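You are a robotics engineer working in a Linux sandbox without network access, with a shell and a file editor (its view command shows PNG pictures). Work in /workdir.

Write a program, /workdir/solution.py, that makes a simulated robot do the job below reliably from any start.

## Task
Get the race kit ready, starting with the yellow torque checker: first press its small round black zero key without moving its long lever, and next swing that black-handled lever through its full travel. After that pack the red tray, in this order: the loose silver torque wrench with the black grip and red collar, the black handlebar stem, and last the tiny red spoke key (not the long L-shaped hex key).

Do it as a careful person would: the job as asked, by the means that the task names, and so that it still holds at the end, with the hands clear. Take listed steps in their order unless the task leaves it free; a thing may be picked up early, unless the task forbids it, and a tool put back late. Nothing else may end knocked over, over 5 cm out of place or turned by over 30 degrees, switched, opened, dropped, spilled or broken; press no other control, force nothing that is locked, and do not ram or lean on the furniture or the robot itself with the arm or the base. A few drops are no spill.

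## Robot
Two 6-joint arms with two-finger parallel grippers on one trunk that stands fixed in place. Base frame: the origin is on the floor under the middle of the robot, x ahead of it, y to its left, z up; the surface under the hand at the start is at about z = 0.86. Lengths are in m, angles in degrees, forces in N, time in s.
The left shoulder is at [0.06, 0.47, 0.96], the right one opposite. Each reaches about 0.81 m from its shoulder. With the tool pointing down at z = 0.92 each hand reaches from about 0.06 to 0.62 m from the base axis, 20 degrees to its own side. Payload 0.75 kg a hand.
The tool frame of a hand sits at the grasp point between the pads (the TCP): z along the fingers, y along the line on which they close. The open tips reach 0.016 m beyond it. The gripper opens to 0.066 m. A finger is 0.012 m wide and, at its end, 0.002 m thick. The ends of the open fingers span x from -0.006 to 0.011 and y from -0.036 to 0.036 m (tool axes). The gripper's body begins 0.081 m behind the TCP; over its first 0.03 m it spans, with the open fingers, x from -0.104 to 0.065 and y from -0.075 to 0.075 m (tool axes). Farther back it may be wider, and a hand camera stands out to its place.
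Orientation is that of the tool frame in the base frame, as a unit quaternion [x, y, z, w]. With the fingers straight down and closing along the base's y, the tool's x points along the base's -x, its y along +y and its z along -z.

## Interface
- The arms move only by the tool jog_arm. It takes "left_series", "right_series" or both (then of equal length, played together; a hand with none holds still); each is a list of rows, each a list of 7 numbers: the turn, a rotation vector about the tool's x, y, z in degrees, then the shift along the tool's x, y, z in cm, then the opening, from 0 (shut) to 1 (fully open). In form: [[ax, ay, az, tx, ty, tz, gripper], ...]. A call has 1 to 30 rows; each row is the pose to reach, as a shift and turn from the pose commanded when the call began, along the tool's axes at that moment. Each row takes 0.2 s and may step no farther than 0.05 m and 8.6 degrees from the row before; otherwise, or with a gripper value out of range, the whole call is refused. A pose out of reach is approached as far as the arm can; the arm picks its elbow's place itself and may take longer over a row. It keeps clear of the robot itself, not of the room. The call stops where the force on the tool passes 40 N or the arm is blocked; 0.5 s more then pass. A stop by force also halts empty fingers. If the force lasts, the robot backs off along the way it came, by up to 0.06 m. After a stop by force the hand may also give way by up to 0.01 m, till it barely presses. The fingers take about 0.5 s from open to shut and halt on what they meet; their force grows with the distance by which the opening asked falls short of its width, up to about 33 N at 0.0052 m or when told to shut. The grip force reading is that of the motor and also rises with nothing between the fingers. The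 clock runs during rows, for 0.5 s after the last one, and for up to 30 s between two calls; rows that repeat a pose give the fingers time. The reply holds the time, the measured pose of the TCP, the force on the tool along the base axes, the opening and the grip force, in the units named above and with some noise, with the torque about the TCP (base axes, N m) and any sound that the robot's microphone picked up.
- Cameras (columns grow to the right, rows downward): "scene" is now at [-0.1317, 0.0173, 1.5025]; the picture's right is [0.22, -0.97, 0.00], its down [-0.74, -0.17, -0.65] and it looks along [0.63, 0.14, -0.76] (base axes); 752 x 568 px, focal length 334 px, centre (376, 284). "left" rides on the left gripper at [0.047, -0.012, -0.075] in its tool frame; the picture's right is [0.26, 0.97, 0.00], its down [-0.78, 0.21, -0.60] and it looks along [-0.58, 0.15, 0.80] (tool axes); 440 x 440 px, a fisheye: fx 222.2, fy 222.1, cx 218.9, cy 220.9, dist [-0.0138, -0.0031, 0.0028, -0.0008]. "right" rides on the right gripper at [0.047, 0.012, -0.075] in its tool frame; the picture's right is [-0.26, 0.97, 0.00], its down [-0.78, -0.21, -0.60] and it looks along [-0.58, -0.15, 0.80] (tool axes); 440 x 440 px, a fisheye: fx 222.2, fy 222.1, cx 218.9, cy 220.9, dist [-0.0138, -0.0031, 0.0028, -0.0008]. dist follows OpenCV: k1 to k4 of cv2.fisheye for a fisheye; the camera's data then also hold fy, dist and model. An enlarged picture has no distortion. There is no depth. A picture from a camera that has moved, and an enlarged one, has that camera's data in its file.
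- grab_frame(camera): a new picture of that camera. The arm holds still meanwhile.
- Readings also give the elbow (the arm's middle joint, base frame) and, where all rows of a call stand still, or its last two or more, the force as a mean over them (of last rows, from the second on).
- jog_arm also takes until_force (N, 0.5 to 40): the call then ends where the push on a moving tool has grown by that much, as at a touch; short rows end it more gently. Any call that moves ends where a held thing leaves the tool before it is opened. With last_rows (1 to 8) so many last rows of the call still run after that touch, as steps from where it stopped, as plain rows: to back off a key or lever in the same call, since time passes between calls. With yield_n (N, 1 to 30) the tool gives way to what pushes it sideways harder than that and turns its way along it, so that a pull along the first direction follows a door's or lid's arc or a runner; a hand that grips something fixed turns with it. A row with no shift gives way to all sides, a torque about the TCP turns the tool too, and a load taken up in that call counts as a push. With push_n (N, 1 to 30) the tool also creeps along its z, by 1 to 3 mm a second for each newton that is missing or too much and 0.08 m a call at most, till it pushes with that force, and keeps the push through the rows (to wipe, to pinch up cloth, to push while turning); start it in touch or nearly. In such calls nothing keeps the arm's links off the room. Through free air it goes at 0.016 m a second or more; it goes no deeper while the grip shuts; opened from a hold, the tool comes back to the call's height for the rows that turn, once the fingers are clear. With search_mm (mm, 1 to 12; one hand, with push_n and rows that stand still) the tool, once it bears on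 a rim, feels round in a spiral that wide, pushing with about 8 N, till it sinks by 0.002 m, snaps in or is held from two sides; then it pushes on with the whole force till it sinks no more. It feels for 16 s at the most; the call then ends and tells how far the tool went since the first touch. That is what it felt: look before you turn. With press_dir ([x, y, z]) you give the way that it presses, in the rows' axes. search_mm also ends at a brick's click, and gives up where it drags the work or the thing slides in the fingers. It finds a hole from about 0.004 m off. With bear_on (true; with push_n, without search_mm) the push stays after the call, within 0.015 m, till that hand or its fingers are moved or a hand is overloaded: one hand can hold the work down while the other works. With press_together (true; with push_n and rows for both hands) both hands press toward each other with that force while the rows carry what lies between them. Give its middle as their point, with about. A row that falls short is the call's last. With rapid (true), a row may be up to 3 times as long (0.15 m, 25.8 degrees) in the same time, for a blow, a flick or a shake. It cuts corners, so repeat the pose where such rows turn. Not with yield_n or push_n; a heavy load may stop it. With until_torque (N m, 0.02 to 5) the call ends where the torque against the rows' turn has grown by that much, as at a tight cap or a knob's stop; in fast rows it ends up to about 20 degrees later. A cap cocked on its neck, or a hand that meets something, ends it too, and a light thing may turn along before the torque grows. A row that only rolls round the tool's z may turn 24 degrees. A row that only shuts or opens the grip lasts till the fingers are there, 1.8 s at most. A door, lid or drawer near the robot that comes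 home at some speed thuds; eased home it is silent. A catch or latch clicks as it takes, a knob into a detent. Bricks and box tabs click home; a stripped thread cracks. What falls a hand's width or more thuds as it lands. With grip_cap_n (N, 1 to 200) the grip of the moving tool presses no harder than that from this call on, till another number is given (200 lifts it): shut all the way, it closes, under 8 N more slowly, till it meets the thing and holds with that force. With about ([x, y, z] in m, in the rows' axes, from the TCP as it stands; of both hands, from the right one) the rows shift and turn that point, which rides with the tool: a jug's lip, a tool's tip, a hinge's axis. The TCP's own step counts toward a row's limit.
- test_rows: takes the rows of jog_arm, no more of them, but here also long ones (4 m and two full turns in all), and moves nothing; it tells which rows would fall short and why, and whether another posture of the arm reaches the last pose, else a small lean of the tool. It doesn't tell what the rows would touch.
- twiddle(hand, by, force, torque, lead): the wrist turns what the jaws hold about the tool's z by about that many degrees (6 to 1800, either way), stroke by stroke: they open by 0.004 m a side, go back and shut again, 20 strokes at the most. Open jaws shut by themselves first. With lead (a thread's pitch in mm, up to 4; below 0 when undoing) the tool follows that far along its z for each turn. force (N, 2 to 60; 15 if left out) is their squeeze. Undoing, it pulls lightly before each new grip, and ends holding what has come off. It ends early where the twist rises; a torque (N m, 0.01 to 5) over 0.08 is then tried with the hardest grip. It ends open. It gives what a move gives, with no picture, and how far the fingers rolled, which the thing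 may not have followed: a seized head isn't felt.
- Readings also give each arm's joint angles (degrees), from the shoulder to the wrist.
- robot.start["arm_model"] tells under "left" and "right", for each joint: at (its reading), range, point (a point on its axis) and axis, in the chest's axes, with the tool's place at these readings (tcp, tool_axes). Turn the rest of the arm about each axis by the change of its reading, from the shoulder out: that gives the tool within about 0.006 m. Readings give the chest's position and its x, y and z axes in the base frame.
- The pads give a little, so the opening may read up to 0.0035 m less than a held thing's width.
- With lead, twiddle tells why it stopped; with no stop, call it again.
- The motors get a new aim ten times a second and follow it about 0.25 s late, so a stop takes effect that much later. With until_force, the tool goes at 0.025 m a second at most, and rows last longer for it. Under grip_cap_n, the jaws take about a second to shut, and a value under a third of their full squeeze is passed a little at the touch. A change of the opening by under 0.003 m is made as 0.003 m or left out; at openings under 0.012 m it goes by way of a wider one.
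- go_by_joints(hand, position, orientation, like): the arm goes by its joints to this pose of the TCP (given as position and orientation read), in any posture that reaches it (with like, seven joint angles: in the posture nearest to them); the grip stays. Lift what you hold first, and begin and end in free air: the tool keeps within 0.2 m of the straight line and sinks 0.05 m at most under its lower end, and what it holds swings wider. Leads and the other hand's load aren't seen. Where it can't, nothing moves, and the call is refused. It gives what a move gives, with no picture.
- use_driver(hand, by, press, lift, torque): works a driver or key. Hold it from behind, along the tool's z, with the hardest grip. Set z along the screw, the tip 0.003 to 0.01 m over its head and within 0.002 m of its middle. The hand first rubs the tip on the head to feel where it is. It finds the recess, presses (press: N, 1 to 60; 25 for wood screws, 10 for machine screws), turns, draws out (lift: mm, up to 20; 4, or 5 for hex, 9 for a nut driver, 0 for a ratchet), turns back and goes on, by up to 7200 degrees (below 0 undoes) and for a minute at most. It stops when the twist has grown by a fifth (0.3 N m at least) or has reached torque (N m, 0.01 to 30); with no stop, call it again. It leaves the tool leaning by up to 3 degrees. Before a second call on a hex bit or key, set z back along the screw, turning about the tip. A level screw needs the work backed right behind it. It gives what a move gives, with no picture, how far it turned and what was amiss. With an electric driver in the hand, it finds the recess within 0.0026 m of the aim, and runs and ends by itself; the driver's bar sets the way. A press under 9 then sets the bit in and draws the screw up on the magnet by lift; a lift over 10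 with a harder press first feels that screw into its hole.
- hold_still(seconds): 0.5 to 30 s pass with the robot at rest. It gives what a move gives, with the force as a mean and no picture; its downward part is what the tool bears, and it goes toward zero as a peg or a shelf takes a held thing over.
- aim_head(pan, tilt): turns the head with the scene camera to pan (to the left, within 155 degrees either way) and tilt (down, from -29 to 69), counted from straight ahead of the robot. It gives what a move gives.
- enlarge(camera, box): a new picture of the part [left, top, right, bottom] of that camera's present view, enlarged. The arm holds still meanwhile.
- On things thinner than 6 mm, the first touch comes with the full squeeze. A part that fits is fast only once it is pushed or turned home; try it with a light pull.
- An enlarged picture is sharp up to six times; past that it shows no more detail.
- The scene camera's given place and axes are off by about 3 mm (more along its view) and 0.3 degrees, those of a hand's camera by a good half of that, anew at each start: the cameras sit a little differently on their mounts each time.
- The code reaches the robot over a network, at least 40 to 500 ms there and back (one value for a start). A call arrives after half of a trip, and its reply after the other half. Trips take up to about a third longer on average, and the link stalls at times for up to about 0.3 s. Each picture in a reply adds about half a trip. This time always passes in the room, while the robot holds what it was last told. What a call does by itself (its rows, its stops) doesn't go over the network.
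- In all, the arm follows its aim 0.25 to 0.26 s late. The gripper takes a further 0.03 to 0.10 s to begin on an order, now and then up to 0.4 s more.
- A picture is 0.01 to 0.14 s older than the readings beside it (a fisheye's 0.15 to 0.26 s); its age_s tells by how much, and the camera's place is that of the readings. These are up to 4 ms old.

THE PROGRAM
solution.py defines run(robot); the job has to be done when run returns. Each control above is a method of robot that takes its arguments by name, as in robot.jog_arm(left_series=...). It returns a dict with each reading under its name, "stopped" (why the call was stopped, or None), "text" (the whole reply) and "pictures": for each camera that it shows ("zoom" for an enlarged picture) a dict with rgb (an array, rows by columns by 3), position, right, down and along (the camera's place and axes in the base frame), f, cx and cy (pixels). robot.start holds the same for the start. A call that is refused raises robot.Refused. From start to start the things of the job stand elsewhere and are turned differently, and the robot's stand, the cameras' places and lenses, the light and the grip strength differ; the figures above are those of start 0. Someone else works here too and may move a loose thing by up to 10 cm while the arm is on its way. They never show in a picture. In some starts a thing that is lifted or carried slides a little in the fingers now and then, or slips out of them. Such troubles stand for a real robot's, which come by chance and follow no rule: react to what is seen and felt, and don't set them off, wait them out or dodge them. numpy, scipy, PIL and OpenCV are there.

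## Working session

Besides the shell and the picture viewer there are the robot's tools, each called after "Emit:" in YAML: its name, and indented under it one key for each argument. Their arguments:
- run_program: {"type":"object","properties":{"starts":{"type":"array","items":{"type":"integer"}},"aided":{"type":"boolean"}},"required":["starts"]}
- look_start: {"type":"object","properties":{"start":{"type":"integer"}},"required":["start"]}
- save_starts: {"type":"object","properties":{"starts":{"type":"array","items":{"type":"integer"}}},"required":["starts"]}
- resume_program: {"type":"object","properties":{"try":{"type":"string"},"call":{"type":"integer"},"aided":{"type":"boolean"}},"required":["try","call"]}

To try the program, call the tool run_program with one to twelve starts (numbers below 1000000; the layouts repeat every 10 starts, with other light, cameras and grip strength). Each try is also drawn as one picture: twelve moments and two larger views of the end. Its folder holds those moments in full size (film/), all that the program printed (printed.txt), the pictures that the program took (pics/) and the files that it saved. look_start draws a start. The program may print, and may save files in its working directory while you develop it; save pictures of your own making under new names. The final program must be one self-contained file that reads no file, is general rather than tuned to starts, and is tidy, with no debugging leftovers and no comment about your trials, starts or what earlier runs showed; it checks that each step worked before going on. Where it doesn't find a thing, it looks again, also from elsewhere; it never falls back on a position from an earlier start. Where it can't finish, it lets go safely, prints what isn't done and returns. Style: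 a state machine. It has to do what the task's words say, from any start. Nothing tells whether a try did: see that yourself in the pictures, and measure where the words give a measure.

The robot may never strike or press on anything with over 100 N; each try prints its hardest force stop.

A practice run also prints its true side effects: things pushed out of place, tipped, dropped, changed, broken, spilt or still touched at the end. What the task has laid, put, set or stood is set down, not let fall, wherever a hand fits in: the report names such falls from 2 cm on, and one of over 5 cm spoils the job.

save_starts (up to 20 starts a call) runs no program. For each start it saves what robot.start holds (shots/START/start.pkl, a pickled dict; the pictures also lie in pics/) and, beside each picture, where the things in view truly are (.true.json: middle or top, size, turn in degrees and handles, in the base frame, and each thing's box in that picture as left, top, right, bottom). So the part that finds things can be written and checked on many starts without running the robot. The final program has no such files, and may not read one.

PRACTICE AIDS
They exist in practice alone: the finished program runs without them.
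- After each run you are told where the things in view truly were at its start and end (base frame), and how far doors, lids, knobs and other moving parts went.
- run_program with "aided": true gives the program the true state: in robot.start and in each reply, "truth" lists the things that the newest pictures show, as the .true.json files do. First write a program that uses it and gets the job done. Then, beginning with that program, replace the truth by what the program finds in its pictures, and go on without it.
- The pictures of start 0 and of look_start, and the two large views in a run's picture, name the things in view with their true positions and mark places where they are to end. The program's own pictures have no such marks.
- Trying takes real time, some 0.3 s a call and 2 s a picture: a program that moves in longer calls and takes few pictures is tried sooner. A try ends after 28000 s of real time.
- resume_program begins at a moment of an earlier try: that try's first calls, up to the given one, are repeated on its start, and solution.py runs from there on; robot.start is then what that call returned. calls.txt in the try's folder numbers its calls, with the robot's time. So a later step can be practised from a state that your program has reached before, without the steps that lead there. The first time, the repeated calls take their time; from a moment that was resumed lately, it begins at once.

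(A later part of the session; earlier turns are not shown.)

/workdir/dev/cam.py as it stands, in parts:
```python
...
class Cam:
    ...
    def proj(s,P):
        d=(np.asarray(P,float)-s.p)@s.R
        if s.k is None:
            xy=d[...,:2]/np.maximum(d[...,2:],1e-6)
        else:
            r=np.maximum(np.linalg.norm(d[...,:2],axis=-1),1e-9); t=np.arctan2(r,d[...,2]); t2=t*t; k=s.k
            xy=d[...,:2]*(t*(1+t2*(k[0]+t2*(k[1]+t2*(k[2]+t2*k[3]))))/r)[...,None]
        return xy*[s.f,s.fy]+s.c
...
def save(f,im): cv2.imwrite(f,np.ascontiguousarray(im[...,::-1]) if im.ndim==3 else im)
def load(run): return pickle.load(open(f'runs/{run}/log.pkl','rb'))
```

View /workdir/view/a.png

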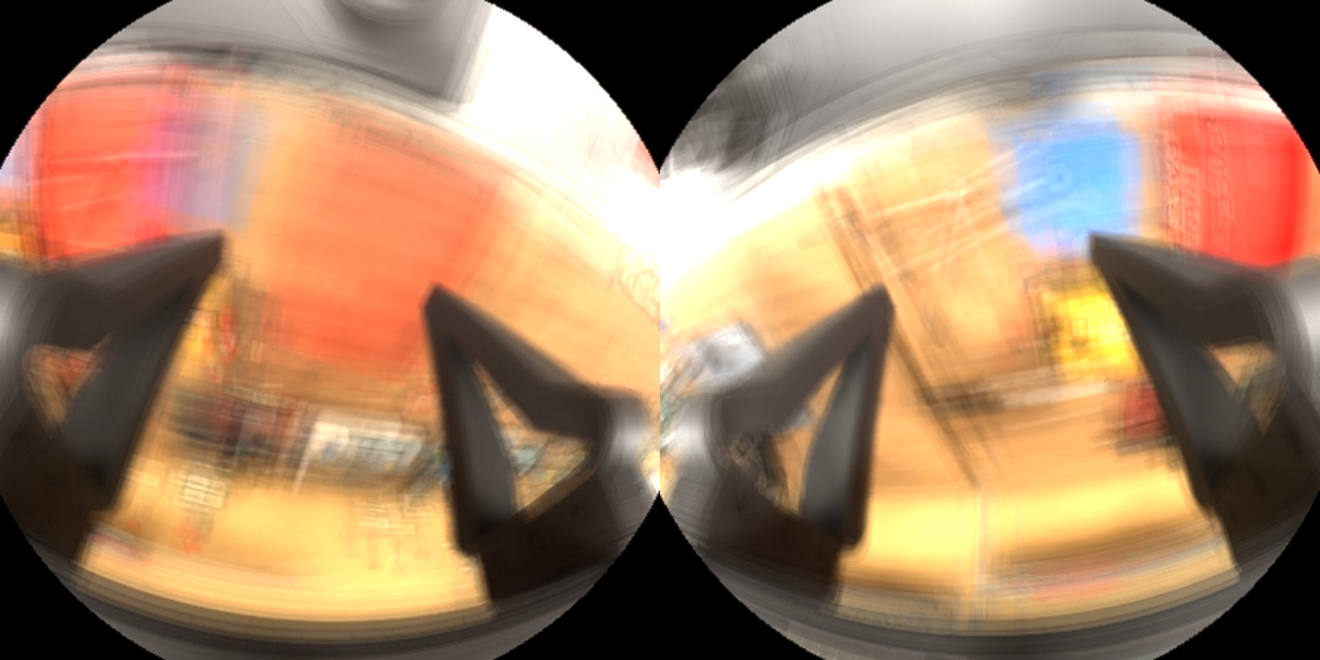

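```bash
cd /workdir; cat > dev/reg.py <<'E'
from cam import *
import time
BENCH=.86
X0,Y0,NX,NY,RES=.12,-.62,700,1240,.001
def chroma(rgb,s=.8):
    L=np.log(cv2.GaussianBlur(rgb.astype(np.float32),(0,0),s)+6)
    return L[...,0]-L[...,1],L[...,1]-L[...,2],L.mean(-1)
def grid(i0,i1,j0,j1):
    return np.meshgrid(X0+RES*np.arange(i0,i1),Y0+RES*np.arange(j0,j1),indexing='ij')
def flat_layers(rgb):
    a,b,v=chroma(rgb)
    wood=(a>.17)&(a<.56)&(b>.22)&(b<.78)
    ref=np.median(v[wood&(v>3.9)]) if (wood&(v>3.9)).any() else 4.6
    wood&=v>ref-.75
    cloth=(a<-.2)&(b<-.2)&(v>3.6)
    k=np.ones((3,3),np.uint8)
    out=[cv2.erode(cv2.morphologyEx(m.astype(np.uint8),cv2.MORPH_CLOSE,k),k) for m in(wood,cloth)]
    g=np.log(rgb.astype(np.float32)@np.float32([.35,.45,.2])+6)
    return g,out[0],out[1]
def bandpass(g,masks,s1=1.3,s2=5):
    B=np.zeros_like(g);M=np.zeros_like(g)
    for m in masks:
        m=cv2.erode(m.astype(np.uint8),np.ones((3,3),np.uint8)).astype(np.float32)
        if m.sum()<200: continue
        f=lambda x,s: cv2.GaussianBlur(x*m,(0,0),s)/(cv2.GaussianBlur(m,(0,0),s)+1e-4)
        lo=f(g,s2); h=f(g,s1)-lo
        h=h-f(h,s2)
        sd=np.sqrt(f(np.minimum(h*h,.04**2),12)+.003**2)
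        w=np.clip((cv2.GaussianBlur(m,(0,0),2.5)-.55)/.35,0,1)*m
        B+=2.5*np.tanh(h/sd/2.5)*w; M+=w
    return B,M
def warp(c,layers,X,Y,Z):
    uv=c.proj(np.stack([X,Y,Z],-1)).astype(np.float32)
    return [cv2.remap(l,uv[...,0],uv[...,1],cv2.INTER_LINEAR,borderValue=0) for l in layers],uv
class BenchMap:
    def __init__(s,cams):
        X,Y=grid(0,NX,0,NY); s.Z=np.full(X.shape,BENCH)
        L=[[l.astype(np.float32) for l in flat_layers(c.rgb)] for c in cams]
        cloth=sum(warp(c,[l[2]],X,Y,s.Z)[0][0] for c,l in zip(cams,L))>.5
        s.Z=s.Z+.002*cv2.dilate(cloth.astype(np.uint8),np.ones((7,7),np.uint8))
        s.B=np.zeros(X.shape,np.float32); s.M=s.B.copy()
        for c,l in zip(cams,L):
            (g,w,cl),_=warp(c,l,X,Y,s.Z)
            B,M=bandpass(g,[w>.95,cl>.95])
            t=M>s.M+.05
            s.B[t]=B[t]; s.M[t]=M[t]
def finger_mask(hand):
    m=np.ones((440,440),np.uint8)
    for poly in ([[0,160],[70,160],[154,143],[157,175],[110,275],[78,375],[0,375]],[[440,245],[385,248],[292,180],[275,200],[298,365],[325,410],[440,410]],[[0,345],[220,400],[440,380],[440,440],[0,440]]):
        cv2.fillPoly(m,[np.array(poly)],0)
    yy,xx=np.mgrid[:440,:440]; m[np.hypot(xx-220,yy-220)>228]=0
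    return m if hand=='left' else m[:,::-1].copy()
def flow(X,cam_p,pivot):
    d=X-cam_p; e=X-pivot
    P=np.zeros(X.shape[:-1]+(2,3)); P[...,0,0]=P[...,1,1]=1; P[...,2]=-d[...,:2]/d[...,2:]
    return np.concatenate([P,np.cross(e[...,None,:],P)],-1)/RES
def moved(c,pivot,d):
    import copy; n=copy.copy(c); Q=Rot.from_rotvec(d[3:]).as_matrix()
    n.R=Q@c.R; n.p=pivot+d[:3]+Q@(c.p-pivot); return n,pivot+d[:3]
def register(bm,cam,tcp,mask,sig=(.007,.05),dbg=None):
    g,w,cl=flat_layers(cam.rgb); layers=[g,(w*mask).astype(np.float32),(cl*mask).astype(np.float32)]
    h=cam.p[2]-BENCH; half=int(min(.3,.1+h)/RES)
    ci,cj=int((cam.p[0]-X0)/RES),int((cam.p[1]-Y0)/RES)
    i0,i1,j0,j1=max(ci-half,0),min(ci+half,NX),max(cj-half,0),min(cj+half,NY)
    X,Y=grid(i0,i1,j0,j1); Z=bm.Z[i0:i1,j0:j1]; P=np.stack([X,Y,Z],-1)
    def view(c):
        (g,w,cl),uv=warp(c,layers,X,Y,Z)
        r=np.linalg.norm(P-c.p,axis=-1); ok=r*r/(c.p[2]-BENCH)/c.f<.0028
        return bandpass(g,[(w>.95)&ok,(cl>.95)&ok])
    S=np.array([sig[0]]*3+[sig[1]]*3); rng=np.random.default_rng(0)
    def search(c,tcp,S,rad,n):
        B,M=view(c); ref=np.pad(bm.B,rad); maps=[];cen=[];N=32
        for i in range(0,B.shape[0]-N,N):
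            for j in range(0,B.shape[1]-N,N):
                m=M[i:i+N,j:j+N]
                if m.mean()<.25: continue
                maps.append(cv2.matchTemplate(ref[i0+i:i0+i+N+2*rad,j0+j:j0+j+N+2*rad],B[i:i+N,j:j+N],cv2.TM_CCORR))
                cen.append((P[i:i+N,j:j+N]*m[...,None]).sum((0,1))/m.sum())
        if len(maps)<4: return None
        maps=np.pad(np.array(maps),((0,0),(1,1),(1,1))); J=flow(np.array(cen),c.p,tcp).reshape(-1,6).astype(np.float32); W=2*rad+3; base=np.arange(len(maps))*W*W
        soft=np.array([cv2.dilate(m,np.ones((3,5),np.uint8)) for m in maps])
        def score(D,mp):
            u=np.clip((D.astype(np.float32)@J.T+(rad+1.5)).astype(np.int32),0,W-1)
            return mp.ravel()[base+u[:,0::2]*W+u[:,1::2]].sum(1)-30*((D/S)**2).sum(1)
        D=rng.standard_normal((n,6))*S; sc=score(D,soft)
        D=D[np.argsort(-sc)[:150]]
        G=np.linalg.cholesky(np.linalg.inv(J.T@J/len(maps)/9+np.diag(1/S**2)))
        for k,st in enumerate([1,1,.7,.7,.5,.5,.3,.3,.2]):
            T=D[:,None]+st*rng.standard_normal((len(D),30,6))@G.T; T[:,0]=D
            sc=score(T.reshape(-1,6),soft if k<3 else maps).reshape(len(D),30); D=T[np.arange(len(D)),sc.argmax(1)]
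        return D[sc.max(1).argmax()]
    c,t=cam,tcp
    for s_,rad,n in((S,45,60000),(S*.3,12,3000)):
        d=search(c,t,s_,rad,n)
        if d is None: return None
        c,t=moved(c,t,d)
    Br,Mr=bm.B[i0:i1,j0:j1],bm.M[i0:i1,j0:j1]
    for it in range(6):
        B,M=view(c); gi,gj=np.gradient((B+Br)/2); m=(M>.8)&(Mr>.8); m[::2]=False; m[:,::2]=False
        if m.sum()<300: return None
        J=flow(P[m],c.p,t); A=gi[m,None]*J[:,0]+gj[m,None]*J[:,1]; r=(B-Br)[m]
        loc=cv2.GaussianBlur(B*Br,(0,0),8)/(np.sqrt(cv2.GaussianBlur(B*B,(0,0),8)*cv2.GaussianBlur(Br*Br,(0,0),8))+1e-3)
        wt=np.clip(loc[m],.05,1)**2/(1+r*r)/10
        e=np.r_[t-tcp,Rot.from_matrix(c.R@cam.R.T).as_rotvec()]
        H=(A*wt[:,None]).T@A+np.diag(1/S**2); d=np.linalg.solve(H,(A*wt[:,None]).T@r-e/S**2)
        c,t=moved(c,t,d*1.3)
    rho=(B*Br)[m].sum()/np.sqrt((B*B)[m].sum()*(Br*Br)[m].sum())
    if dbg is not None: dbg.append(np.clip(128+50*np.stack([B,Br,Br],-1),0,255).astype(np.uint8)[::-1,::-1])
    return c,t,rho,m.sum()*4,np.sqrt(np.diag(np.linalg.inv(H)))
if __name__=='__main__':
    import sys
    st,log=load(sys.argv[1])
    bm=BenchMap([Cam(r['pictures']['zoom']) for n,t,k,r,c in log if t=='tile'])
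    res=[];dbg=[]
    for idx,(n,t,k,r,c) in enumerate(log):
        if t!='hand': continue
        h=k['camera']; rr=log[idx-1][3]; cam=Cam(r['pictures'][h]); tcp=np.array(rr[h+'_position']); Rt=Rot.from_quat(rr[h+'_orientation']).as_matrix()
        t0=time.time(); o=register(bm,cam,tcp,finger_mask(h),dbg=dbg)
        if o is None: print(h,'none'); continue
        c2,t2,rho,n_,sd=o; w=Rot.from_matrix(c2.R@cam.R.T).as_rotvec(degrees=True)
        np.set_printoptions(suppress=True,linewidth=200,formatter={'float':lambda x:'%5.1f'%x})
        print(h[0],np.round(tcp*100).astype(int),'dt',(t2-tcp)*1e3,'w',w,'wtool',Rt.T@w,'rho %.2f n%dk sd%.1f'%(rho,n_/1e3,sd[:3].max()*1e3))
        res.append((h,rr,t2,c2.R@cam.R.T@Rt,rho))
    pickle.dump((st['arm_model'],res),open(f'dev/reg_{sys.argv[1]}.pkl','wb'))
    print(time.time()-t0)
    save('view/a.png',np.hstack([cv2.resize(dbg[i],(500,500)) for i in (1,5,10)]))
E
python3 dev/reg.py 003_start4
```

```text
r [ 35 -25 108] dt [  9.1  -0.5   3.2] w [ -1.0  -1.1   3.2] wtool [  1.0  -1.1  -3.3] rho 0.83 n109k sd0.5
r [ 35 -20  98] dt [  9.5  -0.3   2.2] w [ -1.0  -1.1   3.5] wtool [  1.0  -1.1  -3.5] rho 0.83 n80k sd0.4
r [ 35 -20  98] dt [  8.1   1.5   1.6] w [ -0.8  -1.0   3.4] wtool [  1.2   0.2  -3.4] rho 0.84 n54k sd0.6
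r [ 35 -20  98] dt [  6.6  -0.2   2.4] w [ -0.3  -0.7   3.6] wtool [  0.5   0.5  -3.6] rho 0.80 n65k sd0.5
r [ 35 -20  98] dt [  9.3  -1.3   1.8] w [ -1.3  -0.9   3.5] wtool [  0.4  -1.5  -3.5] rho 0.85 n49k sd0.6
r [ 32 -25  95] dt [  9.4  -1.8   1.7] w [ -1.2  -0.7   3.6] wtool [  0.5  -1.4  -3.6] rho 0.87 n39k sd0.5
r [ 30 -30  93] dt [  8.9  -1.0   1.4] w [ -0.9  -0.9   3.7] wtool [  1.2  -0.6  -3.6] rho 0.88 n52k sd0.3
r [ 30 -10 100] dt [  7.8   2.6   1.7] w [ -0.6  -1.2   3.4] wtool [  1.3  -0.3  -3.4] rho 0.82 n62k sd0.5
r [ 30   0 100] dt [  6.7   3.3   2.0] w [ -0.7  -1.6   3.2] wtool [  1.1  -0.2  -3.5] rho 0.79 n39k sd0.7
r [ 30  12 100] dt [  5.8   3.2   1.2] w [ -0.7  -2.5   2.7] wtool [  1.2  -0.5  -3.5] rho 0.84 n8k sd3.3
r [ 47  -8 102] dt [  8.7   2.6   2.6] w [ -1.3  -1.6   3.1] wtool [  1.2  -0.2  -3.5] rho 0.83 n39k sd0.7
r [ 49  -3 103] dt [  8.3   2.8   2.0] w [ -1.6  -2.1   2.7] wtool [  1.3  -0.8  -3.5] rho 0.78 n22k sd1.0
r [ 49  -3 103] dt [  5.4   3.7   2.2] w [ -1.5  -1.6   2.7] wtool [  0.4   1.1  -3.3] rho 0.77 n17k sd1.4
r [ 54 -17 106] dt [  9.5   2.2   4.2] w [ -1.4  -0.6   2.9] wtool [  0.9   0.3  -3.1] rho 0.79 n63k sd0.6
r [ 48 -31 109] dt [  9.2   1.1   4.3] w [ -1.6  -0.6   3.1] wtool [  1.0   0.5  -3.4] rho 0.83 n98k sd0.6
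l [ 35  25 108] dt [  8.5   5.4  -0.3] w [  1.0   0.3  -2.0] wtool [ -1.1   0.2   2.0] rho 0.80 n53k sd0.9
l [35 20 98] dt [  9.9   4.8  -1.0] w [  1.3   0.2  -2.0] wtool [ -1.2   0.2   2.0] rho 0.84 n22k sd1.2
l [35 20 98] dt [  8.8   2.4  -2.7] w [  1.1   0.2  -2.0] wtool [ -0.4   1.1   2.0] rho 0.77 n9k sd2.9
l [35 20 98] dt [  3.8  -0.6  -1.2] w [  1.4   0.3  -1.2] wtool [  0.7   1.2   1.2] rho 0.60 n10k sd3.4
l [35 20 98] dt [  7.7   4.5  -1.0] w [  1.5  -0.1  -1.9] wtool [ -1.1  -1.0   1.9] rho 0.76 n4k sd4.5
l [32 25 94] dt [  8.4   6.5  -0.1] w [  1.0   0.8  -2.1] wtool [ -1.3  -0.1   2.1] rho 0.82 n11k sd2.5
l [30 30 92] dt [  8.9   4.8  -1.1] w [  0.6   0.4  -2.2] wtool [ -0.5   0.6   2.2] rho 0.92 n24k sd1.1
l [ 30  10 100] dt [  9.7   1.9  -1.0] w [  1.8  -0.2  -1.9] wtool [ -1.3   1.2   1.9] rho 0.73 n13k sd2.1
l [30  0 99] dt [ 10.4   2.3  -1.8] w [  1.4  -0.4  -1.8] wtool [ -0.8   1.0   1.9] rho 0.78 n38k sd0.9
l [ 30 -12  99] dt [ 11.2   1.5  -2.6] w [  1.5  -1.0  -1.6] wtool [ -0.8   0.9   2.1] rho 0.82 n42k sd0.6
l [ 47   8 101] dt [ 11.1   3.1  -1.3] w [  1.1  -0.0  -2.0] wtool [ -0.3   0.8   2.1] rho 0.73 n32k sd0.9
l [ 49   3 102] dt [  9.7   4.4  -2.9] w [  1.5  -0.5  -1.6] wtool [ -1.0   0.5   2.0] rho 0.74 n33k sd0.8
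l [ 49   3 102] dt [  7.2   3.1  -3.4] w [  1.3  -0.2  -1.7] wtool [  0.7   0.6   1.9] rho 0.67 n16k sd2.0
l [ 54  17 106] dt [  7.6   5.4  -2.3] w [  0.7   0.4  -1.7] wtool [  0.2   0.4   1.8] rho 0.77 n37k sd1.2
l [ 48  31 109] dt [  8.9   2.5  -0.6] w [  0.9   0.7  -1.7] wtool [  0.3   0.7   1.9] rho 0.76 n73k sd0.9
0.7691774368286133
```

```bash
cd /workdir
python3 dev/reg.py 003_start8 | cut -c1-110 | awk 'NR%3==1'; python3 dev/reg.py 003_start1 | cut -c1-110 | awk 'NR%3==1'
cat > dev/t4.py <<'E'
from cam import *
from scipy.optimize import least_squares
np.set_printoptions(suppress=True,linewidth=200,formatter={'float':lambda x:'%5.1f'%x})
IDX=[0,1,3,4,5,6]
def fk(m,q,chest):
    R=np.eye(3); t=np.zeros(3); ax=[];pt=[]
    for k,i in enumerate(IDX):
        a=R@np.array(m['axis'][i]); a/=np.linalg.norm(a); p=R@np.array(m['point'][i])+t
        Q=Rot.from_rotvec(a*np.radians(q[k]-m['at'][i])).as_matrix()
        R=Q@R; t=Q@(t-p)+p; ax.append(a); pt.append(p+chest)
    return R@np.array(m['tcp'])+t+chest,R@np.array(m['tool_axes']).T,np.array(ax),np.array(pt)
for run in('003_start4','003_start8','003_start1'):
    am,res=pickle.load(open(f'dev/reg_{run}.pkl','rb'))
    for h in('right','left'):
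        A=[];b=[];fe=[]
        for hh,r,t2,R2,rho in res:
            if hh!=h or rho<.72: continue
            q=np.array(r[h+'_joint angles'])[IDX]; p,R,ax,pt=fk(am[h],q,np.array(r['chest position']))
            pr=np.array(r[h+'_position']); Rr=Rot.from_quat(r[h+'_orientation']).as_matrix(); fe.append(np.r_[(p-pr)*1e3,Rot.from_matrix(R@Rr.T).as_rotvec(degrees=True)])
            J=np.vstack([np.cross(ax,pr-pt).T,ax.T])
            cols=[J*np.radians([1,1,1,1.5,1.5,4]),np.vstack([Rr,np.zeros((3,3))])*.002,np.vstack([np.cross(Rr.T,-Rr@[.047,0,-.075]).T,Rr])*np.radians(.3),
                  np.vstack([np.eye(3),np.zeros((3,3))])*.005,np.vstack([np.cross(np.eye(3),pr-[.4,0,.86]).T,np.eye(3)])*np.radians(.3)]
            A.append(np.hstack(cols)); b.append(np.r_[t2-pr,Rot.from_matrix(R2@Rr.T).as_rotvec()])
        W=np.array([1e3]*3+[1/np.radians(.25)]*3); A_=np.vstack([a*W[:,None] for a in A]); b_=np.concatenate([x*W for x in b])
        x=np.linalg.solve(A_.T@A_+np.eye(A_.shape[1]),A_.T@b_); e=(b_-A_@x).reshape(-1,6)*[1,1,1,.25,.25,.25]
        print(run,h,'rms',e.std(0),'max',abs(e).max(0),'joints',x[:6]*[1,1,1,1.5,1.5,4],'mount',x[6:9]*2,'world',x[12:15]*5,'fkerr',abs(np.array(fe)).max(0))
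E
python3 dev/t4.py
```

```text
r [ 35 -25 108] dt [  1.9  -4.7   2.4] w [ -1.5  -0.2   2.1] wtool [  1.5  -0.2  -2.1] rho 0.84 n85k sd0.6
r [ 35 -20  98] dt [  0.9  -5.2   2.5] w [ -1.3  -0.2   2.4] wtool [ -0.2   1.3  -2.4] rho 0.82 n42k sd0.7
r [ 30 -30  93] dt [  2.0  -5.2   1.5] w [ -1.4   0.1   2.5] wtool [  1.3   0.6  -2.5] rho 0.89 n43k sd0.5
right none
r [ 49  -3 103] dt [ -0.0  -4.6   0.7] w [ -2.1  -0.7   1.6] wtool [ -0.5   1.6  -2.2] rho 0.76 n21k sd0.9
l [ 35  25 108] dt [  3.8  -2.0   0.6] w [  1.8  -3.5   3.8] wtool [ -1.7  -3.4  -3.9] rho 0.92 n49k sd0.9
l [35 20 98] dt [  5.3  -4.8   3.0] w [  0.5  -2.5   2.4] wtool [ -2.2   1.3  -2.4] rho 0.86 n10k sd3.0
l [30 30 93] dt [  5.7  -3.1   0.5] w [  1.4  -3.1   2.1] wtool [ -2.4  -2.4  -2.2] rho 0.94 n24k sd1.1
l [ 30 -12  99] dt [ -0.2  -8.7   2.5] w [ -1.2  -1.9   3.8] wtool [ -2.5  -2.1  -3.0] rho 0.87 n34k sd0.7
l [ 49   3 103] dt [  1.9  -9.9   2.6] w [ -0.5  -1.7   4.6] wtool [ -2.3   1.7  -4.0] rho 0.78 n9k sd1.9
0.744349479675293
r [ 35 -25 108] dt [  1.5  -5.1   2.0] w [  1.1   2.4   1.5] wtool [ -1.1   2.4  -1.5] rho 0.84 n112k sd0.5
r [ 35 -20  98] dt [  1.2  -6.3   1.5] w [  1.2   2.7   0.9] wtool [ -2.1  -2.1  -0.9] rho 0.83 n57k sd0.5
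r [ 30 -30  93] dt [  0.3  -5.3   0.6] w [  1.1   2.1   0.2] wtool [ -1.7   1.6  -0.2] rho 0.92 n50k sd0.3
r [ 30  12 100] dt [  4.5  -5.9  -3.0] w [ -1.2   1.1   1.1] wtool [ -0.7   1.6  -0.8] rho 0.86 n10k sd2.8
r [ 49  -3 102] dt [  1.5  -7.4  -0.7] w [  0.1   2.1   2.3] wtool [ -2.1  -1.6  -1.6] rho 0.74 n17k sd1.4
l [ 35  25 108] dt [ -3.4  -2.3   2.6] w [ -1.3  -1.4   6.5] wtool [  1.4  -1.4  -6.5] rho 0.80 n53k sd0.8
l [35 20 98] dt [  1.1  -0.6   1.2] w [ -2.3  -0.8   5.9] wtool [ -1.6  -1.9  -5.9] rho 0.71 n8k sd4.0
l [30 30 93] dt [ -2.8  -3.2   1.7] w [ -1.2  -1.6   6.6] wtool [  0.7  -1.9  -6.6] rho 0.91 n24k sd1.0
l [ 30 -12 100] dt [ -4.5  -5.2   4.2] w [ -3.1   1.8   6.0] wtool [  0.4  -2.0  -6.6] rho 0.83 n41k sd0.6
l [ 49   3 103] dt [  0.3  -4.9   5.3] w [ -3.2   0.5   6.2] wtool [ -0.8  -1.9  -6.6] rho 0.68 n24k sd0.9
0.6402120590209961
003_start4 right rms [  0.6   0.6   0.7   0.1   0.1   0.1] max [  1.3   1.2   1.4   0.3   0.3   0.1] joints [  0.3   0.1   0.2  -1.0  -0.4  -2.8] mount [ -1.5   0.4   1.8] world [  5.5   0.1   5.2] fkerr [  0.6   0.6   0.6   0.1   0.2   0.1]
003_start4 left rms [  0.5   0.8   0.6   0.3   0.2   0.1] max [  1.3   1.8   1.7   0.7   0.4   0.2] joints [ -0.3   0.6  -0.5  -0.4   1.2  -2.2] mount [ -1.8   1.0   2.4] world [  5.6  -0.2   3.0] fkerr [  0.7   0.6   0.5   0.1   0.1   0.1]
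003_start8 right rms [  0.6   0.4   0.5   0.1   0.2   0.1] max [  1.9   0.7   1.2   0.3   0.7   0.1] joints [  0.0   0.1  -0.3  -1.0   1.0  -2.0] mount [ -0.8   0.1  -0.4] world [  1.3  -2.0   0.3] fkerr [  0.3   0.5   0.6   0.1   0.1   0.1]
003_start8 left rms [  0.8   1.3   0.9   0.2   0.3   0.2] max [  2.4   3.6   1.8   0.4   0.9   0.4] joints [  1.1  -0.3  -0.0  -2.9  -1.3   4.5] mount [  0.0   2.1   0.6] world [ -1.9  -3.4  -1.7] fkerr [  0.7   0.6   0.8   0.1   0.2   0.1]
003_start1 right rms [  0.6   0.7   0.8   0.2   0.2   0.1] max [  1.5   2.2   1.7   0.5   0.6   0.4] joints [ -0.9   0.5  -0.2   2.3   1.3  -2.1] mount [ -0.5   0.0   0.9] world [  4.3  -4.1   5.8] fkerr [  0.7   0.5   0.9   0.1   0.1   0.1]
003_start1 left rms [  0.5   0.7   0.6   0.1   0.1   0.1] max [  1.2   1.5   1.1   0.2   0.2   0.1] joints [  0.0   0.1   0.0   0.4  -1.9   6.3] mount [  0.6   0.5   1.7] world [ -6.4   1.3   4.2] fkerr [  0.8   0.4   0.6   0.1   0.1   0.1]
```

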